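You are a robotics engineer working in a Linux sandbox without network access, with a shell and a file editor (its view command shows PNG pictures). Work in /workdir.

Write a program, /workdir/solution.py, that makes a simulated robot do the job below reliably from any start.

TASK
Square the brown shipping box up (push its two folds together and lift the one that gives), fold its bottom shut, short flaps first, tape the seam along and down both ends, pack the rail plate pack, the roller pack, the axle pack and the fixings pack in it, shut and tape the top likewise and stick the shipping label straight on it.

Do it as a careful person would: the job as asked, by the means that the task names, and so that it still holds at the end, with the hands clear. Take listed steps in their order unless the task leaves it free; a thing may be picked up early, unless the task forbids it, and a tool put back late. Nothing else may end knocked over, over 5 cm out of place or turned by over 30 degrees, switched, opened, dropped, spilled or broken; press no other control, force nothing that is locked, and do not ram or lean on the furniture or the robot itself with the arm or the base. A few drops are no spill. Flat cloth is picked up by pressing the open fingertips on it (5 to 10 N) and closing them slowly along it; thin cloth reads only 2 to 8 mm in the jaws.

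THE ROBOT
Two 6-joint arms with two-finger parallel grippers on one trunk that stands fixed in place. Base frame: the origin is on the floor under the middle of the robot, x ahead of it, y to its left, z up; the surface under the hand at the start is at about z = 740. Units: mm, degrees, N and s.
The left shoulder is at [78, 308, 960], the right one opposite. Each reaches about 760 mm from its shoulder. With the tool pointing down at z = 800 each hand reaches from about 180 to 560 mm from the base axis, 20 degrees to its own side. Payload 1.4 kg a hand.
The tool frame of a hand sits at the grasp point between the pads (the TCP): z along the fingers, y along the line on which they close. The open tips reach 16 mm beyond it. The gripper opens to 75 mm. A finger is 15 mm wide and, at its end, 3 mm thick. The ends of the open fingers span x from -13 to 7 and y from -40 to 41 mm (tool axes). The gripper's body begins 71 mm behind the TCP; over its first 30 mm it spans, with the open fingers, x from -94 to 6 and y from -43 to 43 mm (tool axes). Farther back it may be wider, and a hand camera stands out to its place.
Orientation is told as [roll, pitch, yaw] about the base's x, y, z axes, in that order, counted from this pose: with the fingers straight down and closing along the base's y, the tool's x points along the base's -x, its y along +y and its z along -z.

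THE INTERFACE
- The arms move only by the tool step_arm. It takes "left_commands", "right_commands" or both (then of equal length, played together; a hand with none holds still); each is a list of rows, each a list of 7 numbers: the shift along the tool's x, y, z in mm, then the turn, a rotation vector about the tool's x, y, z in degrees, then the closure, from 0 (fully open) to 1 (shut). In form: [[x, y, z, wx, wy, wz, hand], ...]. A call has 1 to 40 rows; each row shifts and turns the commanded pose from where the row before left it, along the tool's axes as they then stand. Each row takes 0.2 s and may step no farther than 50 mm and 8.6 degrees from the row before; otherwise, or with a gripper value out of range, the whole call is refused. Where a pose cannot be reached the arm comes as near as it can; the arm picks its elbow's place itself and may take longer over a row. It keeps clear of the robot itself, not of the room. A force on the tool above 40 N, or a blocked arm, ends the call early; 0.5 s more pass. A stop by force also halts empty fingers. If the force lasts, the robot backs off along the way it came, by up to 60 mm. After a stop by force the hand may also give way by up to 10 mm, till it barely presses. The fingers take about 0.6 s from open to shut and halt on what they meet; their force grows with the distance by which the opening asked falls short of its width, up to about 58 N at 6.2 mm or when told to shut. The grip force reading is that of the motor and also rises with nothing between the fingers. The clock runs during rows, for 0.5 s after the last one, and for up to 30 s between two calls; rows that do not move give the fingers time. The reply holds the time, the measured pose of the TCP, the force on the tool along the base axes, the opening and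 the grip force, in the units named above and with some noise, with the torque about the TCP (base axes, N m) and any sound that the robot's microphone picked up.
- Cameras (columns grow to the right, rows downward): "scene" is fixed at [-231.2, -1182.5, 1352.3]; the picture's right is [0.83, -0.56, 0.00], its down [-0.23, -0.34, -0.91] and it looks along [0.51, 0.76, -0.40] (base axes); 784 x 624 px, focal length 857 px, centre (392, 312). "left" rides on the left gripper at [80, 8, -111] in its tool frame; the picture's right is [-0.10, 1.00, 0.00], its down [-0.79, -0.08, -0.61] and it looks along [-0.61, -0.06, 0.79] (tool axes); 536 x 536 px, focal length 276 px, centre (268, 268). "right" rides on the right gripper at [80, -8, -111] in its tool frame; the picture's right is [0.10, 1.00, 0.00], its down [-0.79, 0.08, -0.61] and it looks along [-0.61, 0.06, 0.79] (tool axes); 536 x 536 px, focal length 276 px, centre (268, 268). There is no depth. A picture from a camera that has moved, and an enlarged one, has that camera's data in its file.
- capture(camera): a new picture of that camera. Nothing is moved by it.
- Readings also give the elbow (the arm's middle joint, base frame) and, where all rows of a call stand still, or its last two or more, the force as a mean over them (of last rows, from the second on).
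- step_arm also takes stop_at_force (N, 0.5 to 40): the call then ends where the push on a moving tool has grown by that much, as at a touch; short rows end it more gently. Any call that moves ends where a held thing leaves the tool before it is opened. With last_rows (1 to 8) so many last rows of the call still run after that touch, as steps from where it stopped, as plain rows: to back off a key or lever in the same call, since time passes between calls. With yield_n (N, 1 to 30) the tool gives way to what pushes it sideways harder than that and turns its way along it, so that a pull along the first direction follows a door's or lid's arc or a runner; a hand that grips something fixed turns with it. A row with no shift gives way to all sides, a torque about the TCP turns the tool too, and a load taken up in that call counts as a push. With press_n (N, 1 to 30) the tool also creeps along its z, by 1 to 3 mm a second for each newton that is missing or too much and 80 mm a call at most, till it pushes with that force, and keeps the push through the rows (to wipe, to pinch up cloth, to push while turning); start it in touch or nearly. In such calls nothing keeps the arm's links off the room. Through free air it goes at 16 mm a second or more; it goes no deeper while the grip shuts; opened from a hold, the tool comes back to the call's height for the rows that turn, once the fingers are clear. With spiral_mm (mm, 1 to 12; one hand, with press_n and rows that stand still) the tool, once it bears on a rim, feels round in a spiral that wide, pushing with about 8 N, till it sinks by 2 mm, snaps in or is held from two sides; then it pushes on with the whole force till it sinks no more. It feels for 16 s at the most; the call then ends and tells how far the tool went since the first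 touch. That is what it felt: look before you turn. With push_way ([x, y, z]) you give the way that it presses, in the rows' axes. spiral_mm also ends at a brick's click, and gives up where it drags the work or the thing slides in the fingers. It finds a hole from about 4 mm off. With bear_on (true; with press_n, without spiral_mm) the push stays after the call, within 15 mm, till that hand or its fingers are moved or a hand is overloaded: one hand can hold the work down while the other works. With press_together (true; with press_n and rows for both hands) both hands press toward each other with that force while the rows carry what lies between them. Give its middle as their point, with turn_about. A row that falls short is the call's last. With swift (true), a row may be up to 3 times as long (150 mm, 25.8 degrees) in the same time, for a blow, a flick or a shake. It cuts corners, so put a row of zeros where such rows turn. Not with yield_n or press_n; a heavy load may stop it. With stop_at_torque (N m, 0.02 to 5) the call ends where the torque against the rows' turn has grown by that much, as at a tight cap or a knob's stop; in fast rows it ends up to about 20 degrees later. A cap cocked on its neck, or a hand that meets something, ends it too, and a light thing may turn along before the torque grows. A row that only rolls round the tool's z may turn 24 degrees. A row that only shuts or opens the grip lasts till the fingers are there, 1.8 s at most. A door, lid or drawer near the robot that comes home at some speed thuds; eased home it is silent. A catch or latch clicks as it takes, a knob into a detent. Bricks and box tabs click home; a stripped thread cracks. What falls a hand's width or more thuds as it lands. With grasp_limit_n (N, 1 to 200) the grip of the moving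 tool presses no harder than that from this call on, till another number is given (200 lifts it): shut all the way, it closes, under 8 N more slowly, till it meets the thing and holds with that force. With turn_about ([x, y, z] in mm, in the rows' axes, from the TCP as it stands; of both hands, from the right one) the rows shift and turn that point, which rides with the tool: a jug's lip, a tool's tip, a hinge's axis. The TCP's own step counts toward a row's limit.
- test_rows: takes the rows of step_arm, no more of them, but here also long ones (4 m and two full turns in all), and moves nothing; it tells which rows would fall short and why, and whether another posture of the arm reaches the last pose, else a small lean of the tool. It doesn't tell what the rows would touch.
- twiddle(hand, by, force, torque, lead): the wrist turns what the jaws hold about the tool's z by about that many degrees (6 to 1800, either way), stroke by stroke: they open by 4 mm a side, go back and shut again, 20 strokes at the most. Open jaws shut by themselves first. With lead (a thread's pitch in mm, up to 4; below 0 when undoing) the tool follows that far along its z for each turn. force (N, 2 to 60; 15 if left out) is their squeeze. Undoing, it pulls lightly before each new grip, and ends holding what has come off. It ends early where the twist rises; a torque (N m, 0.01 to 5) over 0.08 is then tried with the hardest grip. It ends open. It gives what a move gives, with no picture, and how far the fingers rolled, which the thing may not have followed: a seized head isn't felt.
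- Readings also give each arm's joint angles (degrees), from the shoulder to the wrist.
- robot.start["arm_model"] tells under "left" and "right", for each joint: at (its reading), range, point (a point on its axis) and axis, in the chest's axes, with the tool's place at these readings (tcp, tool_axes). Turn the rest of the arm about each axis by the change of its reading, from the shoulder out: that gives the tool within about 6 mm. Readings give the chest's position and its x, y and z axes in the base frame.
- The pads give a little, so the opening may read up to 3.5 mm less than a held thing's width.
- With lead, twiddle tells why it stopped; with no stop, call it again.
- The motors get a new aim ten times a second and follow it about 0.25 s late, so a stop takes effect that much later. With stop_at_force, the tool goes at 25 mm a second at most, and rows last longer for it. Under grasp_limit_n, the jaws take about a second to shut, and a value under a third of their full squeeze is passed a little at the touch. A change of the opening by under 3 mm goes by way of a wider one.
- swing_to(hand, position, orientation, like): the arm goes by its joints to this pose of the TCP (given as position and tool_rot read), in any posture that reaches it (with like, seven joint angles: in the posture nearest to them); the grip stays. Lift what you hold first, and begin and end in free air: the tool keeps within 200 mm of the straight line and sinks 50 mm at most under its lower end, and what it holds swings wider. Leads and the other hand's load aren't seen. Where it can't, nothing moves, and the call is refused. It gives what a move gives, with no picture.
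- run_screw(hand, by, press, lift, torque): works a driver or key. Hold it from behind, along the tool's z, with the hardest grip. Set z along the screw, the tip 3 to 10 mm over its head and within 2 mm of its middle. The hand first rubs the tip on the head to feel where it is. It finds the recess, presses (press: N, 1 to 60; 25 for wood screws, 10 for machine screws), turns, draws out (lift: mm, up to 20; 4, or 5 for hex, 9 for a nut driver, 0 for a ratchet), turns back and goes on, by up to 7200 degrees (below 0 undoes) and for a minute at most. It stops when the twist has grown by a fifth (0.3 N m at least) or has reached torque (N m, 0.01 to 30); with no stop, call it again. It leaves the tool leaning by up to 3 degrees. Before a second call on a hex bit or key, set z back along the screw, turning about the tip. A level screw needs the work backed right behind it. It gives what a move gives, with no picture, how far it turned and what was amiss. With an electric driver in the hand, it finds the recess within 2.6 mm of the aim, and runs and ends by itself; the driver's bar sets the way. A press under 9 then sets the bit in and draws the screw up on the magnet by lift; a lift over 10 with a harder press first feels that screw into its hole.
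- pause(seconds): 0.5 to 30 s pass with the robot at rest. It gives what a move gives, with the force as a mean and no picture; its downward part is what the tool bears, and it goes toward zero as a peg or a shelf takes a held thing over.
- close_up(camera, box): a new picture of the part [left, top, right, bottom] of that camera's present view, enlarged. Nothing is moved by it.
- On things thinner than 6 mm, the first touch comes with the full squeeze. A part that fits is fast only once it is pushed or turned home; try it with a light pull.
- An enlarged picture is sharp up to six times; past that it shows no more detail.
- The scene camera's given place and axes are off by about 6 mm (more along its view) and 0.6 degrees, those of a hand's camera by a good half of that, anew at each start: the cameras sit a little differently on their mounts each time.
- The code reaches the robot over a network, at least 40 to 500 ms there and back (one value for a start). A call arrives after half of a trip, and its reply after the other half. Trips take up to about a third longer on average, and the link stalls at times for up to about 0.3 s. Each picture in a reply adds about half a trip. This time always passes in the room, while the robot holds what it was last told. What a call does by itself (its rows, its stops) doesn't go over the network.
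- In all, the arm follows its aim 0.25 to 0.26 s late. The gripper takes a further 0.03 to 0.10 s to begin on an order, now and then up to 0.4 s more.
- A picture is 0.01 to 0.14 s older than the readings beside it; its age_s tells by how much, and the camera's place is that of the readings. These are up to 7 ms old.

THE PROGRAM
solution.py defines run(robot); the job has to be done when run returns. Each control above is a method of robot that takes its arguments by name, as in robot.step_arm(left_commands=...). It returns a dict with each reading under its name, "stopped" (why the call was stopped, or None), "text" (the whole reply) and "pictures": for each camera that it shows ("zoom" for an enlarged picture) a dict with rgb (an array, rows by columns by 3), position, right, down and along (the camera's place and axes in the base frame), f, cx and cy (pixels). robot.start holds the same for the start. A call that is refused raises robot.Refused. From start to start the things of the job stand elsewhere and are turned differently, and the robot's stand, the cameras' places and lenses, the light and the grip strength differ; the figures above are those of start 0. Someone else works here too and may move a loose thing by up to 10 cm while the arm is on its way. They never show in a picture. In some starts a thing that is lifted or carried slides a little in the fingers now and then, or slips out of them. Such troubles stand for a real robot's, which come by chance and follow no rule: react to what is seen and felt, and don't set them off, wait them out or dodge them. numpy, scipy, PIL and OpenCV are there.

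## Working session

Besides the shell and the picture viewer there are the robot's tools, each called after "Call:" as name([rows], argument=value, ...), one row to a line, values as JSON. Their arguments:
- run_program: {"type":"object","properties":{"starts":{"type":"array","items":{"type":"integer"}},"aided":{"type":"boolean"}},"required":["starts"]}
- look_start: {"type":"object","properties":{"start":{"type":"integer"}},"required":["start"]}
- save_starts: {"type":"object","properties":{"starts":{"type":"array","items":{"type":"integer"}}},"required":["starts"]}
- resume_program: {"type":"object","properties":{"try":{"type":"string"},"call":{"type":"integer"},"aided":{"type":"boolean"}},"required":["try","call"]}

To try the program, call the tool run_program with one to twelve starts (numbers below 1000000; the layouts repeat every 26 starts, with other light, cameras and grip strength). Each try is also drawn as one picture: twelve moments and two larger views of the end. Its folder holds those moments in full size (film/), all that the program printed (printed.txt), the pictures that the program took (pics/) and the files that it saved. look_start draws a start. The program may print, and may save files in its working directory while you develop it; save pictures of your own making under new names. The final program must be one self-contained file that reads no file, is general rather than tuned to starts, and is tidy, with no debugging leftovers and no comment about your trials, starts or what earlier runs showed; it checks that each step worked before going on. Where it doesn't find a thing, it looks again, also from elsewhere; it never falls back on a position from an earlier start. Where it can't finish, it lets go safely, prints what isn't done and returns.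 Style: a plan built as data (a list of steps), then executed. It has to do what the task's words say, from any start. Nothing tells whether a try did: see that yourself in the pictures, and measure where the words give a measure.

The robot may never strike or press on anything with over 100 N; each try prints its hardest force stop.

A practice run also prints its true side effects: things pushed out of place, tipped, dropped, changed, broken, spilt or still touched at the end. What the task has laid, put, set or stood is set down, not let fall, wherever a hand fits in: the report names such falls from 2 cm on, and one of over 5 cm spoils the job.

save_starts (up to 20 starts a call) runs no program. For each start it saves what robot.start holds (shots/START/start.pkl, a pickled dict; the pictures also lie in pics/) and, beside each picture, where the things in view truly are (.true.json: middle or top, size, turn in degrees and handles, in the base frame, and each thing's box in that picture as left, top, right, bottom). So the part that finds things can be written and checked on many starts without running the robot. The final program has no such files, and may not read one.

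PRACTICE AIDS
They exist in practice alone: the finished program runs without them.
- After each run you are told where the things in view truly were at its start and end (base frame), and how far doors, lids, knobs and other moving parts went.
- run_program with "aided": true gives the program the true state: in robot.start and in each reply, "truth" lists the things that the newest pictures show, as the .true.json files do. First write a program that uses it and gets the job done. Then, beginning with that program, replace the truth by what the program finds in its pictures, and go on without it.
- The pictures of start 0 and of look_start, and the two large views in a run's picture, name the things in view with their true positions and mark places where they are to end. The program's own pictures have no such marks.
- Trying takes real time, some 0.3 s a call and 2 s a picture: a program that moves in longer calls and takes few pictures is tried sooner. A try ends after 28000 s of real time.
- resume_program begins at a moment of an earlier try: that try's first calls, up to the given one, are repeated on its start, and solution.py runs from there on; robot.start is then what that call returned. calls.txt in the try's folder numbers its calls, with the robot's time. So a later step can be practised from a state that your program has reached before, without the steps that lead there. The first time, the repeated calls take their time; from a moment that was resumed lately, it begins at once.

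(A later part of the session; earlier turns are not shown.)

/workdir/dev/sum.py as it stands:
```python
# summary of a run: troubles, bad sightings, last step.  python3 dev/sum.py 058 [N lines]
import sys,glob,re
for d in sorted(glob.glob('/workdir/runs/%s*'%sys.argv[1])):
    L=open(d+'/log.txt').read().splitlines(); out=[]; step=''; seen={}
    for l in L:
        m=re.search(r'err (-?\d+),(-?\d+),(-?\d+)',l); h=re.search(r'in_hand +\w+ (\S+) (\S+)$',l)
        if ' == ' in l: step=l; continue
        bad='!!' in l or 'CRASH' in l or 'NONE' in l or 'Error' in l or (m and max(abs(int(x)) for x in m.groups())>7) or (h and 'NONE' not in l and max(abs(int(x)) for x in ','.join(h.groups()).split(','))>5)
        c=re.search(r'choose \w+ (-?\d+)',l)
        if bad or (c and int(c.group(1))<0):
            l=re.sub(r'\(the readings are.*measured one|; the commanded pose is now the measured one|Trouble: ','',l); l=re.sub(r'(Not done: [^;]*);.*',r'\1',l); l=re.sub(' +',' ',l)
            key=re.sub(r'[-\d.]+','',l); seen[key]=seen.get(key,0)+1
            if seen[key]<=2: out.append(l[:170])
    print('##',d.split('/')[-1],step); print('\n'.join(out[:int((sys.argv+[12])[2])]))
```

```bash
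cd /workdir && grep trial runs/067_start*/log.txt | cut -c1-260; cat tmp/d1.txt tmp/d2.txt | cut -c1-200 | head -100
```

```text
runs/067_start60/log.txt:263 !! trial base W2 W2/7 W2/9 W2/13 W2/13 W2/13 z3,1
runs/067_start60/log.txt:292 !! trial r+8 W2 W2/6 W2/10 W2/11 W4/11 W9/13 z2,1
runs/067_start60/log.txt:321 !! trial r-22 W2 W2/5 W2/8 W2/11 W2/11 W2/12 z2,3
runs/067_start60/log.txt:350 !! trial l45 W2 W2/5 W2/8 W3/11 W9/11 W9/12 z2,1
runs/067_start60/log.txt:380 !! trial l20 W2 W2/6 W2/9 W2/11 W2/12 W2/12 z2,1
runs/067_start60/log.txt:409 !! trial r-10 W2 W2/6 W2/7 W2/11 W2/11 W2/10 z2,1
runs/067_start60/log.txt:438 !! trial base W2 W2/6 W2/7 W2/11 W2/12 W2/13 z3,1
runs/067_start64/log.txt:199 !! trial base W2 W2/6 W2/10 W2/13 W2/10 W2/12 z2,0
runs/067_start64/log.txt:222 !! trial r+8 W2 W2/6 W2/8 W2/12 W2/11 W2/13 z3,0
runs/067_start64/log.txt:228 !! Trouble: there is no free way for the right arm @<lambda>>trial>travel
runs/067_start64/log.txt:266 !! trial l45 W2 W2/5 W2/9 W2/10 W2/11 W2/11 z3,0
runs/067_start64/log.txt:289 !! trial l20 W2 W2/6 W2/10 W2/11 W2/12 W2/12 z2,0
runs/067_start64/log.txt:312 !! trial r-10 W2 W2/5 W2/8 W2/11 W2/10 W2/11 z3,0
runs/067_start64/log.txt:334 !! trial base W2 W2/7 W2/8 W2/12 W2/12 W2/11 z2,0
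runs/067_start71/log.txt:169 !! trial base W2 W2/5 W2/8 W2/10 W2/12 W2/12 z3,0
runs/067_start71/log.txt:190 !! trial r+8 W2 W2/7 W2/8 W2/10 W2/12 W2/13 z3,0
runs/067_start71/log.txt:212 !! trial r-22 W2 W2/4 W2/8 W2/9 W2/12 W2/12 z3,3
runs/067_start71/log.txt:233 !! trial l45 W2 W2/5 W2/8 W2/11 W2/11 W2/13 z4,0
runs/067_start71/log.txt:255 !! trial l20 W2 W2/5 W2/7 W2/11 W8/12 W8/14 z2,1
runs/067_start71/log.txt:276 !! trial r-10 W2 W2/5 W2/7 W2/10 W2/11 W2/11 z3,1
runs/067_start71/log.txt:298 !! trial base W2 W2/6 W2/10 W2/11 W2/14 W2/12 z3,0
runs/067_start90/log.txt:197 !! trial base W2 W2/5 W2/9 W2/10 W2/11 W2/12 z3,0
runs/067_start90/log.txt:219 !! trial r+8 W2 W2/6 W2/10 W2/11 W2/12 W2/12 z3,0
runs/067_start90/log.txt:226 !! Trouble: there is no free way for the right arm @<lambda>>trial>travel
runs/067_start90/log.txt:261 !! trial l45 W2 W2/5 W2/8 W2/11 W2/11 W2/10 z3,0
runs/067_start90/log.txt:283 !! trial l20 W2 W2/5 W2/7 W2/10 W2/10 W2/12 z2,0
runs/067_start90/log.txt:306 !! trial r-10 W2 W2/5 W2/9 W2/11 W2/11 W2/10 z3,0
runs/067_start90/log.txt:328 !! trial base W2 W2/7 W2/9 W2/13 W2/13 W2/11 z3,0
   brace 29 [ 37. -22. -27.]
   brace 29 [ 34. -18. -22.]
0 sim 857 cpu 55 (470, -319, -62) (431, -247, -62) (365, -20, -92) (380, -150, -57) (365, -20, -92) (380, -150, -57)
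   brace 29 [ 37. -22. -27.]
   brace 29 [ 34. -12.  -6.]
1 sim 866 cpu 61 (447, -226, -66) (414, -151, -66) (365, -20, -92) (380, -150, -57) (365, -20, -92) (380, -150, -57) (365, -260, -62)
   brace 29 [ 37. -22. -27.]
   brace 29 [ 34. -18. -22.]
2 sim 850 cpu 65 (452, -229, -74) (429, -150, -74) (365, -20, -92) (380, -150, -57) (365, -20, -92) (380, -150, -57)
   brace 29 [ 37. -22. -27.]
   brace 29 [ 37. -13. -58.]
3 sim 873 cpu 270 (392, -254, -63) (403, -275, -63) (335, -20, -92) (380, -150, -57) (335, -20, -92) (380, -150, -57) (380, -200, -62)
   brace 29 [ 34. -19. -27.]
  4 tape the bottom {'hit-r@roll_tape_on': -6} 
   brace 29 [ 37. -22. -27.]
4 sim 836 cpu 136 (342, -199, -86) (336, -117, -86) (365, -20, -92) (365, -150, -57) (365, -20, -92) (365, -150, -62)
   brace 29 [ 37. -22. -27.]
   brace 29 [ 37. -13. -58.]
5 sim 868 cpu 118 (425, -304, -90) (425, -222, -90) (365, -20, -92) (380, -150, -57) (380, -40, -92) (380, -150, -57)
   brace 29 [ 39. -20. -14.]
   brace 29 [ 37. -22. -27.]
6 sim 887 cpu 101 (492, -304, -90) (492, -252, -90) (397, -20, -92) (397, -165, -57) (397, 0, -92) (397, -150, -57)
   brace 29 [ 37. -22. -27.]
   brace 29 [ 37. -13. -58.]
7 sim 833 cpu 106 (400, -300, -69) (382, -252, -69) (365, -20, -92) (380, -150, -57) (365, -20, -92) (380, -150, -57)
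   brace 29 [ 37. -22. -27.]
   brace 29 [ 37. -13. -58.]
8 sim 888 cpu 130 (415, -325, -84) (409, -273, -84) (365, -20, -92) (380, -150, -57) (380, -40, -92) (380, -150, -57) (380, -200, -62)
   brace 29 [ 37. -22. -27.]
   brace 29 [ 34. -18. -22.]
9 sim 870 cpu 108 (418, -288, -99) (419, -281, -99) (365, -20, -92) (380, -150, -57) (365, -20, -92) (380, -150, -57) (335, -280, -62)
   brace 29 [ 37. -22. -27.]
  10 put the rail plate pack  {'load-l@take_pack': -2} 
   brace 29 [ 37. -13. -58.]
10 sim 825 cpu 106 (435, -159, -100) (439, -138, -100) (365, -20, -92) (380, -150, -57) (365, -20, -92) (380, -150, -57)
  12 square the box up {'hit-l@square_box': -1, 'load-l@square_box': -1} 
   brace 28 [ 46. -21. -54.]
   brace 29 [ 37. -13. -58.]
12 sim 898 cpu 113 (458, -370, -84) (450, -288, -84) (350, -40, -84) (410, -165, -57) (350, -40, -84) (380, -150, -57)
   brace 29 [ 37. -22. -27.]
   brace 29 [ 37. -22. -27.]
13 sim 806 cpu 47 (452, -181, -105) (470, -116, -105) (393, -20, -92) (393, -150, -53) (393, -20, -84) (393, -150, -57)
   brace 29 [ 39. -20. -14.]
   brace 29 [ 37. -22. -27.]
14 sim 842 cpu 51 (491, -245, -90) (490, -178, -90) (397, -20, -92) (397, -165, -57) (397, 0, -92) (397, -150, -57)
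   brace 29 [ 37. -22. -27.]
  swing
   brace 29 [ 37. -22. -27.]
16 sim 866 cpu 59 (434, -300, -76) (414, -220, -76) (393, -20, -92) (393, -150, -53) (393, -20, -84) (393, -150, -57)
   brace 24 [ 50. -11. -70.]
   brace 27 [ 43.  -7. -70.]
17 sim 856 cpu 231 (506, -209, -83) (496, -128, -83) (449, -20, -92) (449, -165, -57) (419, 0, -92) (449, -150, -57)
   brace 29 [ 37. -22. -27.]
   brace 29 [ 37. -13. -58.]
18 sim 839 cpu 144 (344, -251, -90) (343, -199, -90) (350, -20, -92) (380, -150, -57) (350, -20, -92) (380, -150, -57)
   brace 29 [ 39. -17. -10.]
   brace 29 [ 37. -22. -27.]
19 sim 871 cpu 104 (494, -249, -90) (494, -197, -90) (401, -20, -92) (401, -165, -57) (401, -20, -84) (401, -150, -57)
  20 square the box up {'press-r@lifting': -13, 'reach-r@square_box': 0} 
   brace 29 [ 39. -17. -10.]
   brace 29 [ 37. -22. -27.]
20 sim 878 cpu 114 (511, -280, -90) (511, -318, -90) (401, -20, -92) (401, -165, -57) (401, -20, -84) (401, -150, -57)
  21 square the box up {'press-r@lifting': -12} 
   brace 29 [ 39. -17. -10.]
   brace 29 [ 37. -22. -27.]
21 sim 853 cpu 94 (522, -202, -63) (484, -129, -63) (401, -20, -92) (401, -165, -57) (401, -20, -84) (401, -150, -57)
   brace 29 [ 37. -22. -27.]
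   brace 29 [ 34. -18. -22.]
22 sim 846 cpu 116 (444, -301, -90) (443, -249, -90) (365, -20, -92) (380, -150, -57) (365, -20, -92) (380, -150, -57)
   brace 29 [ 37. -22. -27.]
   brace 29 [ 37. -13. -58.]
23 sim 912 cpu 116 (381, -341, -83) (372, -274, -83) (350, -20, -92) (380, -150, -57) (350, -20, -92) (380, -150, -57) (395, -200, -62)
   brace 29 [ 37. -22. -27.]
   brace 29 [ 34. -18. -22.]
24 sim 849 cpu 113 (421, -258, -72) (395, -180, -72) (365, -20, -92) (380, -150, -57) (380, -40, -92) (380, -150, -57)
   brace 29 [ 37. -22. -27.]
   brace 29 [ 37. -13. -58.]
25 sim 833 cpu 113 (392, -300, -90) (392, -233, -90) (365, -20, -92) (380, -150, -57) (365, -20, -92) (380, -150, -57) (380, -200, -62)
```

```bash
cd /workdir && cat src/k_square.py && cat tmp/e4.py
```

```text
# ---------------------------------------------------------------- squaring the box up

TIP_CORNERS = np.array([(x, y, 0) for x in (-7, 7) for y in (-3, 3)], float)
WEDGE = vec(-45, 0, -23)  # the hollow of the fingers' sloping edge
UPRIGHT, OVERBENT = 97, 135


def touching(point, normal, axes):
    """The pose in which the shut fingertips touch a surface at a point."""
    return tip_at(point + normal * np.max(TIP_CORNERS @ axes.T @ -normal), axes)


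def rising_fold(angle):
    """Where the right fold is, in the flat box's frame, when the short walls stand at an angle."""
    return vec(HALF_LENGTH + 2 * HALF_WIDTH * cos(angle) + CARD * sin(angle), 0, CARD + (2 * HALF_WIDTH + 2) * sin(angle))


def backing_pose(flat, angle, away, up, lean_y, roll):
    """The left fingertips stand on the table behind the left fold, and lean back as the wall rises."""
    axes = pointing(ramp(angle, (25, 70), (30, 45)), lean_y, roll)
    return flat @ touching(vec(FLAT_ENDS[0] - 5 - away, 0, up), EZ, axes)


def lifting_pose(flat, angle, hook, away, up, lean_x, lean_y, late_x, late_y):
    """The right fingers carry the fold on their flat side (hook 0), roll round (1) and take it in their hollow (2).

    Also tells with which of their points they touch it."""
    rolled, depth = min(hook, 1), ramp(angle, (20, 60), (CARD, 24))
    axes = pointing(lean_x + rolled * (late_x - lean_x), lean_y + rolled * (late_y - lean_y), 90 * rolled)
    beside = vec(-1 - 28 * sin(90 * rolled), (2 + 0.3 * depth) * cos(90 * rolled), TIP[2] - depth)
    contact = beside + (hook - rolled) * (WEDGE - beside)
    return flat @ tip_at(rising_fold(angle) + (away, 0, up + (1 - rolled) * 7 * abs(sin(lean_y))), axes, contact), contact


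def plan_squaring(job, start):
    """How the hands are to lean, how far from the middle of the folds they take hold,
    and where the box must be shoved so that it clears the other things when it leans over."""
    left, right = job.rig.arms
    blocks, flat, things = job.scene.blocks("box"), job.scene.box.base, job.scene.blocks("box", "table")
    for shove in range(0, 121, 15):
        shoved = flat @ pose(shove * EX)
        if all(clearances(speckle(panel), things).min() > 10 for angle in (UPRIGHT, 115, OVERBENT) for panel in tube(shoved, angle).blocks()[:3]):
            break
    for aside in (0, -16, -32):
        backs, lifts = ([((frame @ pose(aside * EY), angle, *stage, 0), blocks + tube(frame, angle).blocks()) for frame, angle, *stage in stages] for stages in (
            [(flat, UPRIGHT, 0), (flat, start, 15), (shoved, UPRIGHT, 0)],
            [(flat, start, 0, 14), (flat, 55, 0, 0), (flat, UPRIGHT, 0, 0), (flat, UPRIGHT, 2, 0), (shoved, OVERBENT, 2, 0), (shoved, 85, 2, 15)]))

        def backing_cases(*lean):
            cases = [(backing_pose(*stage, *lean), near) for stage, near in backs]
            return cases + [(left.pressing(cases[1][0], push * flat[:3, 0] - 8 * EZ), STAND_BLOCKS) for push in (6, 16)]

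        backing, left_room = best_posture(left, backing_cases, [(-28, 5, 35), (-8, 0, 8)])
        lifting, right_room = best_posture(right, lambda *lean: [(right.unwound(lifting_pose(*stage, *lean)[0]), near) for stage, near in lifts],
                                           [(-4, 0, 4), (-10, 12, 35), (-22, 0, 15), (-15, 0, 15)])
        yield min(left_room, right_room), backing, lifting, pose(aside * EY), shove
        if min(left_room, right_room) > 6:
            return


def square_box(job):
    """Pushes the two folds together, lifts the right one, and holds the walls past square until their creases have set."""
    rig, scene = job.rig, job.scene
    left, right = rig.arms
    clear_work_place(job)
    flat, start = scene.box.base, min(88 - scene.box.skew, 85)
    room, back_lean, lift_lean, aside, shove = max(plan_squaring(job, start), key=lambda plan: plan[0])
    if room < -8:
        raise Trouble("there is no room to square the box up")

    def backing(angle, away=0, up=0):
        return backing_pose(flat @ aside, angle, away, up, *back_lean)

    def lifting(angle, hook=0, push=0, down=0, away=0, up=0):
        tool, contact = lifting_pose(flat @ aside, angle, hook, away - ramp(push, (10, 20), (0, 20)), up, *lift_lean)
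        return right.pressing(right.unwound(tool), -push * flat[:3, 0] - down * EZ, contact)

    def squeeze(*stages):
        rig.move({left: [left.pressing(backing(angle), 0.8 * push * flat[:3, 0] - ramp(push, (3, 12), (3, 8)) * EZ)
                         for angle, _, push, _ in stages], right: [lifting(*stage) for stage in stages]}, speed=80, spin=40, rest=1)

    def sweep(angles):
        squeeze(*[(angle, 0, ramp(angle, (8, 15, 30, 50, 70), (20, 16, 10, 6.5, 4.5)), 0) for angle in angles if angle > start])

    def raise_to(angles):
        sweep(angles)
        got, wanted = (norm(apply(inverse(flat), tips)[::2] - (FLAT_ENDS[0], 0)) for tips in (rig.tip(right), apply(lifting(angles[-1]), TIP)))
        if got > wanted + 7:
            sweep(range(angles[-1], 5, -5))
        if not -30 < got - wanted <= 7:
            raise Trouble("the fold has not risen as it should")

    rig.travel(left, backing(start, 15 + start / 3, 50), scene.blocks(), 0)
    rig.travel(right, lifting(start, away=14, up=60), scene.blocks(), 0)
    flat = expect_box(job).base
    scene.doubts = [tube(flat, angle) for angle in (0, 20, 45, 70, 90)]
    rig.move({left: [backing(start, 12, 4), backing(start, 0, 2)], right: [lifting(start, away=14), lifting(start, away=6, up=-1)]}, speed=60)
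    if start < 8:
        squeeze((0, 0, 0, 1), (0, 0, 12, 1.5), (8, 0, 16, 0), (8, 0, 20, 0))
        rig.wait(2)
    if start < 45:
        raise_to(range(10, 51, 5))
    raise_to((*range(55, 95, 5), UPRIGHT))
    squeeze(*[(UPRIGHT, hook, 4, 0) for hook in (0.25, 0.5, 0.75, 1)])
    right.opening = 55
    squeeze((UPRIGHT, 1, 4, 0), (UPRIGHT, 2, 4, 2))
    if shove:
        rig.move({left: left.pressing(backing(UPRIGHT, 2, 10), 4 * flat[:3, 0])})
        flat = flat @ pose(shove * EX)
        rig.move({left: left.pressing(backing(UPRIGHT, 2, 10), 5 * flat[:3, 0]), right: lifting(UPRIGHT, 2, 4, 2)}, speed=60)
    scene.box = tube(flat, 88)
    rig.move({right: [lifting(UPRIGHT + 5, 2, 4.5, 3), lifting(UPRIGHT + 5, 2, 4, 6)]}, rest=1)
    rig.move({left: [backing(UPRIGHT, 2, 5), backing(UPRIGHT, 34, 55)], right: [rig.aim[right], lifting(110, 2, 3.5, 6.5)]})
    rig.travel(left, lookout(left), scene.blocks("box") + tube(flat, 112).blocks())
    rig.move({right: [lifting(angle, 2, ramp(angle, (110, OVERBENT), (3.5, 1.5)), 6.5) for angle in range(110, OVERBENT + 1, 5)]}, speed=60, rest=1)
    rig.wait(20)
    rig.move({right: [lifting(angle, 2) for angle in range(OVERBENT, 84, -5)] + [lifting(80, 2, away=15), lifting(80, 2, away=30, up=50)]}, speed=80, rest=1)
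    if abs(see_box(job).skew) > 8:
        raise Trouble("the box does not stay square")


def trial(job, tag, lx=30, rx=0, ry=None, rup=0, lup=0):
    rig, scene = job.rig, job.scene; left, right = rig.arms
    flat = scene.box.base
    if not hasattr(job,'sq'): job.sq = max(plan_squaring(job, 0), key=lambda plan: plan[0])
    room, bl, ll, aside, shove = job.sq
    ll = ll.copy(); ll[0] += rx
    if ry is not None: ll[1] = ry
    def backing(away=0, up=0): return flat @ aside @ touching(vec(FLAT_ENDS[0]-5-away, 0, up), EZ, pointing(lx, *bl))
    def lifting(angle, push=0, down=0, away=0, up=0):
        tool, contact = lifting_pose(flat @ aside, angle, 0, away, up+rup, *ll)
        return right.pressing(right.unwound(tool), -push*flat[:3,0]-down*EZ, contact)
    def sq(*stages, rest=1):
        rig.move({left:[left.pressing(backing(), 0.8*p*flat[:3,0]-ramp(p,(3,12),(3,8))*EZ) for a,p,d in stages], right:[lifting(*s) for s in stages]}, speed=80, spin=40, rest=rest)
    rig.travel(left, backing(15, 40), scene.blocks(), 0); rig.travel(right, lifting(0, away=14, up=45), scene.blocks(), 0)
    flat = see_box(job, roam=False).base; out=[true_state().split()[0]]
    rig.move({left:[backing(12,4),backing(0,2)], right:[lifting(0,away=14),lifting(0,away=6,up=-1)]}, speed=60)
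    sq((0,0,0 if rup else 1),(0,7,0 if rup else 1.5))
    z0=rig.tip(right)[2]-TABLE
    for p in (7,10,13,16,19):
        sq((8,p,0),rest=4); out.append('%s/%d'%(true_state().split()[0],norm(rig.force(right))))
    log('!! trial',tag,*out,'z%d,%d'%(rig.tip(left)[2]-TABLE,z0))
    sq((8,8,0),(0,6,0),(0,0,0))
    rig.move({left:[backing(8,4),backing(15,40)],right:[lifting(0,away=14),lifting(0,away=14,up=45)]})
    see_box(job, roam=False)
def run(robot):
    job=Job(robot)
    steps(job,0,2)
    x,y,yaw=place_of(job.scene.box.frame)
    if abs(yaw+87)<6 and x<500:
        for tag,k in (('base',{}),('r+8',dict(rx=8)),('r-22',dict(rx=-22,rup=4)),('l45',dict(lx=42)),('l20',dict(lx=20)),('r-10',dict(rx=-10)),('base',{})):
            if not job.manages(lambda job:trial(job,tag,**k)): job.manages(let_go); job.manages(look_again)
        hands_clear(job)
    steps(job,2,8)
```

```bash
cd /workdir && python3 dev/sum.py 067 14 | cut -c1-220
```

```text
## 067_start59 421 == fold_long_flap near (653)
210 !! text left hand out of reach, approached as far as the arm can: row 11 (row 11: the arm would meet the robot's body; short by 4.0 mm and 1.0 degrees)
210 !! a pose was out of reach @square_box>raise_to>sweep>squeeze>move
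421 box 2 T1 380,-160,-56 s0 90,90,54,0 err -4,-9,-2 q0.74/2.7 W87 b93/93/53/-1 t0/?/?/0
## 067_start60 779 == fold_long_flap near (1167)
116 !! the rail plate pack is no longer where it was @clear_work_place>set_pack_aside>take_pack
263 !! trial base W2 W2/7 W2/9 W2/13 W2/13 W2/13 z3,1
292 !! trial r+8 W2 W2/6 W2/10 W2/11 W4/11 W9/13 z2,1
321 !! trial r-22 W2 W2/5 W2/8 W2/11 W2/11 W2/12 z2,3
350 !! trial l45 W2 W2/5 W2/8 W3/11 W9/11 W9/12 z2,1
380 !! trial l20 W2 W2/6 W2/9 W2/11 W2/12 W2/12 z2,1
409 !! trial r-10 W2 W2/6 W2/7 W2/11 W2/11 W2/10 z2,1
438 !! trial base W2 W2/6 W2/7 W2/11 W2/12 W2/13 z3,1
479 !! the fold has not risen as it should @square_box>raise_to
516 !! stopped in row 6 (left hand): the force on the tool passed its limit at 40 N @square_box>squeeze>move
743 box 2 T1 390,-142,-56 s1 90,90,0,0 err 8,4,-1 q0.71/4.3 W87 b93/93/-1/-1 t0/?/?/0
## 067_start63 372 == fold_long_flap near (586)

## 067_start64 954 == look_again (1717)
199 !! trial base W2 W2/6 W2/10 W2/13 W2/10 W2/12 z2,0
222 !! trial r+8 W2 W2/6 W2/8 W2/12 W2/11 W2/13 z3,0
228 !! why [q-32,58,60,51,2,-34 spare18 ball7:33 vs 86,63,29 other283] [q-39,83,14,93,24,-45 spare-5 ball1:29 vs 2,120,51 other285]
228 !! there is no free way for the right arm @<lambda>>trial>travel
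266 !! trial l45 W2 W2/5 W2/9 W2/10 W2/11 W2/11 z3,0
289 !! trial l20 W2 W2/6 W2/10 W2/11 W2/12 W2/12 z2,0
312 !! trial r-10 W2 W2/5 W2/8 W2/11 W2/10 W2/11 z3,0
334 !! trial base W2 W2/7 W2/8 W2/12 W2/12 W2/11 z2,0
431 box 1 T0 453,-235,-86 s-3 0,0,0,0 err -1,-8,1 q0.98/2.6 W92 b0/0/0/? t1/0/?/?
446 box 2 NONE q0.25/16.7 []
446 box 3 NONE q0.26/9.0 []
457 !! the box has not arrived @turn_box>carry_box
569 !! the box is not to be seen @turn_box>carry_box>see_box>seek
728 !! the box is not to be seen @look_again>see_box>seek
## 067_start71 617 == fold_long_flap near (1006)
169 !! trial base W2 W2/5 W2/8 W2/10 W2/12 W2/12 z3,0
190 !! trial r+8 W2 W2/7 W2/8 W2/10 W2/12 W2/13 z3,0
212 !! trial r-22 W2 W2/4 W2/8 W2/9 W2/12 W2/12 z3,3
233 !! trial l45 W2 W2/5 W2/8 W2/11 W2/11 W2/13 z4,0
255 !! trial l20 W2 W2/5 W2/7 W2/11 W8/12 W8/14 z2,1
276 !! trial r-10 W2 W2/5 W2/7 W2/10 W2/11 W2/11 z3,1
298 !! trial base W2 W2/6 W2/10 W2/11 W2/14 W2/12 z3,0
331 !! the fold has not risen as it should @square_box>raise_to
372 !! the fold has not risen as it should @square_box>raise_to
611 !! the near flap does not fold @fold_long_flap>push_long_flap
## 067_start90 992 == look_again (1870)
197 !! trial base W2 W2/5 W2/9 W2/10 W2/11 W2/12 z3,0
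219 !! trial r+8 W2 W2/6 W2/10 W2/11 W2/12 W2/12 z3,0
226 !! why [q-32,58,61,50,2,-34 spare19 ball7:35 vs 86,63,29 other282] [q-39,83,14,93,24,-45 spare-5 ball1:30 vs 2,120,51 other285]
226 !! there is no free way for the right arm @<lambda>>trial>travel
261 !! trial l45 W2 W2/5 W2/8 W2/11 W2/11 W2/10 z3,0
283 !! trial l20 W2 W2/5 W2/7 W2/10 W2/10 W2/12 z2,0
306 !! trial r-10 W2 W2/5 W2/9 W2/11 W2/11 W2/10 z3,0
328 !! trial base W2 W2/7 W2/9 W2/13 W2/13 W2/11 z3,0
440 box 2 NONE q0.13/17.5 []
440 box 3 NONE q0.02/6.5 []
457 !! the box has not arrived @turn_box>carry_box
487 !! why [q-25,-3,81,77,0,0 spare10 ball39:48 vs 280,450,31 other436] [q-11,62,89,59,67,16 spare20 ball17:-6 vs 900,1500,370 other331]
487 !! there is no free way for the right arm @turn_box>carry_box>travel
601 !! the box is not to be seen @turn_box>carry_box>see_box>seek
## 067_start93 374 == fold_long_flap near (596)
```

```bash
cd /workdir && grep -h -i "block" runs/0[3-6]*/log.txt | grep -i stop | cut -c1-260 | sort | uniq | head -30; cat src/c_rig.py
```

```text
  STOPPED  stopped in row 31 (right hand): the arm was blocked; the commanded pose is now the measured one
  STOPPED  stopped in row 8 (right hand): the arm was blocked; the commanded pose is now the measured one
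  STOPPED in stopped in row 14 (left hand): the arm was blocked (hand on the other arm); the commanded pose is now the measured one
151 !! Trouble: stopped in row 14 (right hand): the arm was blocked (hand on something outside); the commanded pose is now the measured one @test3>drag_gun>move
198 !! Trouble: stopped in row 13 (right hand): the arm was blocked; the commanded pose is now the measured one @square_box>squeeze>move
659 !! Trouble: stopped in row 2 (left hand): the arm was blocked (hand on something outside); the commanded pose is now the measured one @fold_long_flaps>push_long_flap>move
813 !! Trouble: stopped in row 3 (left hand): the arm was blocked (hand on something outside); the commanded pose is now the measured one @fold_long_flaps>push_long_flap>move
# ---------------------------------------------------------------- moving

class Trouble(Exception):
    """A step did not go as it should."""


def tip_at(point, axes, at=TIP):
    """The tool pose that has these axes and puts one of the tool's points at a place."""
    return pose(np.asarray(point, float) - axes @ at, axes)


def posture_room(arm, cases, opening, enough=-1e9):
    """The least room over cases of a tool pose, blocks and maybe the other arm's balls; the fingertips may touch."""
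    least = 99.0
    for tool, blocks, *others in cases:
        balls, spare = arm.shape(tool, opening)
        room = clearances(balls, blocks)
        least = min(least, 2 * spare, room[FINGER_COUNT:ARM_COUNT].min(), 2 * room[8:FINGER_COUNT].min() + 18, 4 * room[4:8].min() + 40,
                    *(between(balls, other) - 10 for other in others))
        if least < enough:
            break
    return least


def best_posture(arm, cases, spans, opening=0.0, tries=100):
    """Seeks the numbers whose cases leave an arm ample room; spans holds the least, the usual and the most of each."""
    chance, (low, usual, high) = np.random.default_rng(0), np.array(spans, float).T

    def merit(numbers, enough=-1e9):
        oddness = 4 * norm((numbers - usual) / (high - low))
        return min(30, posture_room(arm, cases(*numbers), opening, enough + oddness)) - oddness

    found = []
    for numbers in [usual] + sorted(chance.uniform(low, high, (tries, len(low))), key=lambda seed: -merit(seed, -40))[:2]:
        best = merit(numbers)
        for spread in np.linspace(0.16, 0.01, tries):
            trial = np.clip(numbers + (high - low) * chance.normal(0, spread, len(low)) * (chance.random(len(low)) < 0.6), low, high)
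            gained = merit(trial, best)
            if gained > best:
                numbers, best = trial, gained
        found.append((numbers, best))
    return max(found, key=lambda pair: pair[1])


def choose(arm, cases, spans, opening=0.0, tries=100):
    numbers, room = best_posture(arm, cases, spans, opening, tries)
    if room < -8:
        raise Trouble("the %s arm has no room for this" % arm.side)
    return numbers


class Rig:
    """Moves the arms. Poses given to it and by it are true ones; it turns them into what the motors read."""

    def __init__(self, robot):
        self.robot, self.reply = robot, robot.pause(seconds=0.5)
        self.left, self.right = self.arms = Arm("left"), Arm("right")
        self.command, self.aim, self.squeeze, self.adrift = {}, {}, {}, set()
        for arm in self.arms:
            arm.opening = self.width(arm)
            self.squeeze[arm] = self.reply[arm.side + "_finger_force"] > 8
            self.take_over(arm)

    def other(self, arm):
        return self.right if arm is self.left else self.left

    def read(self, arm):
        roll, pitch, yaw = self.reply[arm.side + "_tool_rot"]
        return pose(self.reply[arm.side + "_position"], turn(EZ, yaw) @ turn(EY, pitch) @ turn(EX, roll) @ TOOL_DOWN)

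    def at(self, arm):
        return arm.against_load(arm.true_pose(self.read(arm)), -FLEX)

    def tip(self, arm):
        return apply(self.at(arm), TIP)

    def force(self, arm):
        return vec(*self.reply[arm.side + "_wrist_force"])

    def width(self, arm):
        return self.reply[arm.side + "_width"]

    def take_over(self, arm):
        self.aim[arm] = self.at(arm)
        self.command[arm] = arm.against_load(self.read(arm), GIVE)

    def anchor(self, arm):
        """Rows count from the last command, which a stop leaves uncertain; a swing makes it known again."""
        angles = Rotation.from_matrix(self.command[arm][:3, :3] @ TOOL_DOWN).as_euler("xyz", degrees=True)
        self.adrift.discard(arm)
        self.reply = self.robot.swing_to(hand=arm.side, position=self.command[arm][:3, 3].tolist(), orientation=angles.tolist(),
                                         like=self.reply[arm.side + "_joint angles"])

    def wait(self, seconds):
        self.reply = self.robot.pause(seconds=seconds)

    def rows(self, arm, poses):
        """Rows that lead an arm through poses, and the commands before and after each."""
        commands, rows = [self.command[arm]], []
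        closure = 1.0 if self.squeeze[arm] else min(1.0, max(0.0, 1 - arm.opening / 75))
        for tool in poses:
            step = inverse(commands[-1]) @ arm.read_pose(arm.against_load(tool, GIVE + FLEX))
            six = np.append(step[:3, 3], to_rotvec(step[:3, :3]))
            six /= max(1.0, norm(six[:3]) / 49.5, norm(six[3:]) / 8.5)
            rows.append([float(value) for value in six] + [closure])
            commands.append(commands[-1] @ small_pose(six))
        return rows, commands

    def in_steps(self, paths, speed, spin):
        """The paths of the arms, cut into equally many rows."""
        paths = {arm: [self.aim[arm]] + (path if isinstance(path, list) else [path]) for arm, path in paths.items()}
        length = max(len(path) for path in paths.values())
        paths = {arm: path + path[-1:] * (length - len(path)) for arm, path in paths.items()}
        fine = {arm: [] for arm in paths}
        for i in range(1, length):
            gaps = np.max([gap(path[i - 1], path[i]) for path in paths.values()], axis=0)
            count = max(1, math.ceil(max(gaps / (0.2 * speed, 0.2 * spin))))
            for arm, path in paths.items():
                fine[arm] += [blend(path[i - 1], path[i], (k + 1) / count) for k in range(count)]
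        return fine

    def move(self, paths, speed=100.0, spin=30.0, rest=0, **options):
        """Leads arms along straight lines through poses; paths maps each arm to a pose or a list of them."""
        fine = {arm: path + path[-1:] * rest for arm, path in self.in_steps(paths, speed, spin).items()}
        for first in range(0, max(len(path) for path in fine.values()), 40):
            plans = {arm: self.rows(arm, path[first:first + 40]) for arm, path in fine.items()}
            self.reply = self.robot.step_arm(**{arm.side + "_commands": rows for arm, (rows, _) in plans.items()}, **options)
            stop, short = self.reply["stopped"], re.search(r"out of reach.*?row (\d+)", self.reply["text"])
            for arm, (rows, commands) in plans.items():
                done = int(short[1]) if short else len(rows)
                self.command[arm], self.aim[arm] = commands[done], fine[arm][first + done - 1]
            for arm in self.arms if stop else ():
                if "(%s hand): the held thing left" % arm.side in stop:
                    arm.load = Load()
                self.take_over(arm)
            if stop or short:
                self.adrift.update(self.arms)
                raise Trouble(stop or "a pose was out of reach")

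    def jaws(self, arm, opening, rest=2):
        arm.opening, self.squeeze[arm] = opening, False
        self.move({arm: self.aim[arm]}, rest=rest)

    def grip(self, arm, force):
        """Shuts the jaws on something and tells their width."""
        self.squeeze[arm] = True
        self.move({arm: self.aim[arm]}, rest=4, grasp_limit_n=force)
        arm.opening = self.width(arm)
        return arm.opening

    def settle(self, arm, goal):
        """Makes up for what a free hand trails by; returns that correction, to be put before later poses."""
        trim = goal @ inverse(self.at(arm)) @ self.aim[arm] @ inverse(goal)
        if gap(trim @ goal, goal)[0] > 25:
            raise Trouble("a hand is held back by something")
        self.move({arm: trim @ goal}, speed=40, rest=1)
        return trim

    def room(self, arm, tool, blocks, others=None):
        """The least room that an arm has at a pose."""
        balls, spare = arm.shape(tool)
        room = min(4 * spare, clearances(balls, blocks).min())
        return room if others is None else min(room, between(balls, others) - 15)

    def route(self, arm, goal, blocks, margin=18.0):
        """Joint angles along a free way to a goal, or None."""
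        others = self.other(arm).shape(self.at(self.other(arm)))[0]
        ends = [self.aim[arm], goal]
        rooms = [self.room(arm, end, blocks, others) for end in ends]
        if rooms[1] < -5:
            return None

        def roomy(tool):
            room = self.room(arm, tool, blocks, others)
            return room >= margin or any(room >= there - 3 + 0.15 * np.dot(gap(tool, end), (1, 2)) for end, there in zip(ends, rooms))

        def spread(a, b):
            return [a + (b - a) * share for share in np.linspace(0, 1, int(np.max(np.abs(b - a) * (3, 3, 3, 2, 2, 1)) / 7) + 2)[1:]]

        def free(a, b):
            points = spread(a, b)
            return all(roomy(arm.tool(joints)) for joints in points[::-4] + points)

        trees = [[[arm.joints(end)]] for end in ends]
        chance = np.random.default_rng(0)
        for attempt in range(-1, 240):
            side = attempt % 2
            way = trees[side][0]
            if attempt >= 0:
                way = trees[side][0 if attempt < 8 else chance.integers(len(trees[side]))]
                tool = arm.tool(way[-1])
                if attempt < 8:
                    step = arm.joints(shifted(tool, (60 * EZ, 130 * EZ, -70 * tool[:3, 2], 200 * EZ - 60 * EX)[attempt // 2]))
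                else:
                    step = way[-1] + chance.uniform(0, 0.6) * (trees[1 - side][0][0] - way[-1]) + chance.normal(0, 18, 6) - (0, 10, 0, 0, 0, 0)
                if not free(way[-1], step):
                    continue
                way = way + [step]
                trees[side].append(way)
            for rest in sorted(trees[1 - side], key=lambda other: norm(other[-1] - way[-1]))[:3]:
                if free(way[-1], rest[-1]):
                    whole = rest + way[::-1] if side else way + rest[::-1]
                    return whole[:1] + [joints for a, b in zip(whole, whole[1:]) for joints in spread(a, b)]
        return None

    def travel(self, arm, goal, blocks, opening=None):
        """Takes one arm through free air to a pose."""
        if opening is not None:
            arm.opening, self.squeeze[arm] = opening, False
        way = self.route(arm, goal, blocks) or self.route(arm, goal, blocks, margin=6.0)
        if way is None:
            raise Trouble("there is no free way for the %s arm" % arm.side)
        poses, row = [arm.tool(joints) for joints in way], (32, 6.5) if arm.load.weight else (46, 8)
        marks = np.cumsum([0] + [max(np.divide(gap(a, b), row)) + 1e-6 for a, b in zip(poses, poses[1:])])
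        stops = np.append(np.linspace(0, marks[-1], math.ceil(marks[-1]) + 1)[1:-1], (max(0, marks[-1] - 0.3), marks[-1]))
        self.move({arm: [arm.tool(vec(*(np.interp(stop, marks, angles) for angles in np.transpose(way)))) for stop in stops]}, 247, 42.4, rest=1)
```

```bash
cd /workdir && cat src/b_body.py; for r in 061 063 066; do for d in runs/${r}_start*; do echo -n "$(basename $d):$(grep -c 'fold has not risen' $d/log.txt) "; done; echo; done
```

```text
# ---------------------------------------------------------------- the arms
# Joints: base, shoulder, elbow, wrist pitch, wrist yaw, roll; both arms are counted in the same sense.

ARM_BASE = {"left": vec(60, 300, 960), "right": vec(60, -300, 960)}
SHOULDER_OUT, UPPER_ARM, FOREARM, FOREARM_RISE, WRIST_LINK = 20.0, 264.0, 245.0, 60.0, 74.0
WRIST_IN_TOOL = vec(-44.0, 0.0, -166.3)
TIP = vec(-1, 0, 16)
JOINT_LOW = vec(-148, -88, 31, -88, -88, -118)  # with a straighter elbow the force readings run wild
JOINT_HIGH = vec(148, 118, 175, 88, 88, 118)
JOINT_ZERO = vec(0, 0, 90, 0, 0, 0)
ARM_CHAIN = [(vec(0, 0, 0), EZ), (vec(SHOULDER_OUT, 0, 0), EY), (vec(0, 0, UPPER_ARM), EY),
             (vec(FOREARM, 0, FOREARM_RISE), EY), (vec(WRIST_LINK, 0, 0), EZ), (vec(0, 0, 0), EX)]
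TOOL_ON_WRIST = pose((166.3, 0, -44.0), np.array([[0, 0, 1.0], [0, 1, 0], [-1, 0, 0]]))
GIVE = np.degrees(1 / vec(80, 80, 80, 10, 10, 10))  # degrees per N m by which a joint trails its command
MOST_LEAD = 88.0  # an arm that trails its command by much more counts as blocked
FLEX = vec(0, 0.09, 0.04, 0.85, 0.85, 0.85)  # degrees per N m by which a link bends, unseen by the readings
USUAL_ERRORS = vec(0, -0.4, 0.2, *np.zeros(7), -1, *np.zeros(7))

# An arm is a set of balls: x, y, z in the tool frame, and radius.
FINGER_BALLS = np.array([(3, 1, 13, 3), (-6, 1, 13, 3), (2, 2, -5, 5), (-22, 2, -5, 5), (0, 6, -25, 8),
                         (-42, 5, -25, 8), (-3, 13, -46, 11), (-48, 13, -46, 11), (-86, 4, -46, 9)], float)
HAND_BALLS = np.array([(-44, 0, -90, 35), (-44, 0, -128, 33), (-44, 0, -166, 37), (-20, 35, -66, 16),
                       (-20, -35, -66, 16), (-68, 35, -66, 16), (-68, -35, -66, 16), (88, 0, -120, 19),
                       (55, 0, -110, 9), (20, 0, -100, 9)], float)
FINGER_COUNT = 2 * len(FINGER_BALLS)
HAND_COUNT = FINGER_COUNT + len(HAND_BALLS)
ARM_COUNT = HAND_COUNT + 12


def solve_joints(tool):
    """Joint angles for a tool pose, given from the arm's base, and how far the arm is from full stretch."""
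    wrist = apply(tool, WRIST_IN_TOOL)
    base = heading(wrist)
    plane = turn(EZ, base)
    along = plane.T @ tool[:3, 2]
    yaw = math.degrees(math.asin(min(1.0, max(-1.0, along[1]))))
    dip = wrap(heading((along[0], -along[2])) - 45) + 45
    out = math.hypot(wrist[0], wrist[1]) - SHOULDER_OUT - WRIST_LINK * cos(dip)
    up = wrist[2] + WRIST_LINK * sin(dip)
    span, fore = math.hypot(out, up), math.hypot(FOREARM, FOREARM_RISE)
    used = min(max(span, 20.0), UPPER_ARM + fore - 0.01)
    inner = math.degrees(math.acos((UPPER_ARM ** 2 + used ** 2 - fore ** 2) / (2 * UPPER_ARM * used)))
    shoulder = heading((up, out)) - inner
    fore_dip = heading((FOREARM, FOREARM_RISE)) - heading(vec(out, up) - UPPER_ARM * vec(sin(shoulder), cos(shoulder)))
    roll_frame = (plane @ turn(EY, dip) @ turn(EZ, yaw)).T @ tool[:3, 1]
    joints = vec(base, shoulder, 90 + fore_dip - shoulder, dip - fore_dip, yaw, heading(roll_frame[1:]))
    return joints, UPPER_ARM + fore - span


def chain(base, joints):
    """Tool pose, and a point and the direction of each joint's axis."""
    m, points, axes = base, [], []
    for (offset, axis), angle in zip(ARM_CHAIN, joints - JOINT_ZERO):
        m = m @ pose(offset, from_rotvec(axis * angle))
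        points.append(m[:3, 3])
        axes.append(m[:3, :3] @ axis)
    return m @ TOOL_ON_WRIST, np.array(points), np.array(axes)


def torques(points, axes, at, force):
    """Torque (N m) about each joint of a force that acts at a point."""
    return np.sum(np.cross(at - points, force) * axes, axis=1) / 1000


def sag(joints):
    """How far the links bend under their own weight."""
    tool, points, axes = chain(np.eye(4), joints)
    masses = [(6, 7, apply(tool, (-38, 0, -95))), (4, 4, points[4]), (3, 6.5, points[3]), (2, 11.5, points[2])]
    total = np.zeros(6)
    for count, weight, at in masses:
        arm = at - points[:count]
        total[:count] += weight * (arm[:, 0] * axes[:count, 1] - arm[:, 1] * axes[:count, 0]) / 1000
    return FLEX * total


class Load:
    """What a hand holds. The grip is the tool's pose in the thing's frame, in which its centre and balls are given too."""

    def __init__(self, name=None, grip=np.eye(4), weight=0.0, centre=(0, 0, 0), balls=()):
        self.name, self.grip, self.weight = name, grip, weight
        self.centre, self.balls = apply(inverse(grip), centre), moved_balls(inverse(grip), np.reshape(balls, (-1, 4)))


class Arm:
    """One arm. Its errors are: six joint offsets, the shift and tilt of its base, and those of its camera."""

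    def __init__(self, side):
        self.side, self.outward = side, -1.0 if side == "left" else 1.0
        self.opening, self.load = 75.0, Load()
        self.set_errors(USUAL_ERRORS)

    def set_errors(self, errors):
        self.errors = errors
        self.base = pose(ARM_BASE[self.side]) @ small_pose(errors[6:12])

    def joints(self, tool):
        return solve_joints(inverse(self.base) @ tool)[0]

    def tool(self, joints):
        return chain(self.base, joints)[0]

    def unwound(self, tool):
        """A pose, rolled back a little if it takes the last joint too near its limit."""
        roll = self.joints(tool)[5] - self.errors[5]
        back = np.sign(roll) * ramp(abs(roll) - JOINT_HIGH[5], (-8, 12), (0, -20))
        return tool @ pose(WRIST_IN_TOOL, turn(EZ, back)) @ pose(-WRIST_IN_TOOL)

    def true_pose(self, read):
        joints = solve_joints(shifted(read, -ARM_BASE[self.side]))[0] + self.errors[:6]
        return self.tool(joints + sag(joints))

    def read_pose(self, true):
        joints = self.joints(true)
        return chain(pose(ARM_BASE[self.side]), np.clip(joints - sag(joints) - self.errors[:6], JOINT_LOW, JOINT_HIGH))[0]

    def strain(self, tool, force, at):
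        """The joint angles at a pose, and their torques when a point of the tool exerts a force."""
        joints = self.joints(tool)
        _, points, axes = chain(self.base, joints)
        return joints, torques(points, axes, apply(tool, at), np.asarray(force, float))

    def pressing(self, tool, force, at=TIP):
        """The pose to ask for so that the soft arm, standing at the tool pose, exerts a force with one of its points."""
        joints, torque = self.strain(tool, force, at)
        lead = GIVE * torque
        return self.tool(joints + lead / max(1.0, gap(tool, self.tool(joints + lead))[0] / MOST_LEAD))

    def against_load(self, tool, give):
        """The pose that results where each joint yields to lifting the load by so many degrees per N m."""
        if not self.load.weight:
            return tool
        joints, torque = self.strain(tool, self.load.weight * EZ, self.load.centre)
        return self.tool(joints + give * torque)

    def shape(self, tool, opening=None):
        """The balls of the arm (fingers, hand, links, load), and the room left to its limits and to itself."""
        joints, slack = solve_joints(inverse(self.base) @ tool)
        _, points, axes = chain(self.base, joints)
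        shoulder, elbow, pitch, wrist = points[1:5]
        finger = FINGER_BALLS + (0, (self.opening if opening is None else opening) / 2, 0, 0)
        hand = np.vstack([np.stack([finger, finger * (1, -1, 1, 1)], axis=1).reshape(-1, 4), HAND_BALLS])
        bend = elbow + turn(axes[1], joints[1] + joints[2] - 90) @ EZ * FOREARM_RISE
        links = [(*(wrist + 55 * axes[4]), 34), (*(wrist + 82 * axes[4]), 35), (*pitch, 42)]
        links += [(*(pitch + share * (bend - pitch)), 34) for share in (0.25, 0.5, 0.75, 1.0)]
        links += [(*(elbow + share * (shoulder - elbow)), radius)
                  for share, radius in ((0, 50), (0.3, 38), (0.55, 38), (0.8, 40), (1, 50))]
        balls = np.vstack([moved_balls(tool, hand), links, moved_balls(tool, self.load.balls)])
        carried = np.delete(balls, np.s_[HAND_COUNT:ARM_COUNT], axis=0)
        read = joints - self.errors[:6]
        spare = min(np.delete(read - JOINT_LOW, 2).min(), np.min(JOINT_HIGH - read), slack / 2 - 2, between(carried, np.array(links[-4:])) - 10)
        return balls, float(spare)


# ---------------------------------------------------------------- room
# Everything that is not an arm is a block: a pose and three half sizes.

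def moved_balls(frame, balls):
    return np.column_stack([apply(frame, balls[:, :3]), balls[:, 3]])


def between(some, others):
    """Room between two sets of balls."""
    return float(np.min(np.linalg.norm(some[:, None, :3] - others[:, :3], axis=2) - some[:, 3:] - others[:, 3]))


def block(frame, low, high):
    low, high = vec(*low), vec(*high)
    return frame @ pose((low + high) / 2), (high - low) / 2


def speckle(solid):
    """Balls of no size all over a block."""
    frame, half = solid
    grid = np.stack(np.meshgrid(*[np.linspace(-size, size, int(size / 13) + 2) for size in half], 0), axis=-1).reshape(-1, 4)
    return moved_balls(frame, grid[np.any(np.abs(grid[:, :3]) > half - 0.01, axis=1)])


def clearances(balls, blocks):
    """Room between each ball and the nearest block; below zero inside one."""
    if not blocks:
        return np.full(len(balls), 999.0)
    frames, halves = np.array([b[0] for b in blocks]), np.array([b[1] for b in blocks])
    beyond = np.abs((balls[None, :, :3] - frames[:, None, :3, 3]) @ frames[:, :3, :3]) - halves[:, None]
    return (np.linalg.norm(np.maximum(beyond, 0), axis=2) + np.minimum(beyond.max(axis=2), 0)).min(axis=0) - balls[:, 3]


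TABLE_BLOCK = block(np.eye(4), (-300, -1500, 0), (1500, 1500, TABLE))
STAND_BLOCKS = [block(np.eye(4), (-400, -450, 800), (160, 450, 862)), block(np.eye(4), (-400, -450, 0), (115, 450, 800)),
                block(np.eye(4), (-60, -35, 0), (15, 35, 1700))]


061_start43:1 061_start44:0 061_start45:0 061_start46:0 061_start47:0 061_start49:0 061_start50:0 061_start51:0 061_start64:0 061_start67:0 
063_start54:0 063_start55:0 063_start56:0 063_start57:0 063_start58:0 063_start69:0 063_start70:0 063_start72:0 063_start73:0 063_start75:0 063_start90:1 063_start93:0 
066_start17:0 066_start2:0 066_start59:0 066_start60:0 066_start61:1 066_start62:0 066_start63:0 066_start65:0 066_start66:0 066_start68:0 066_start71:6 066_start74:0 
```

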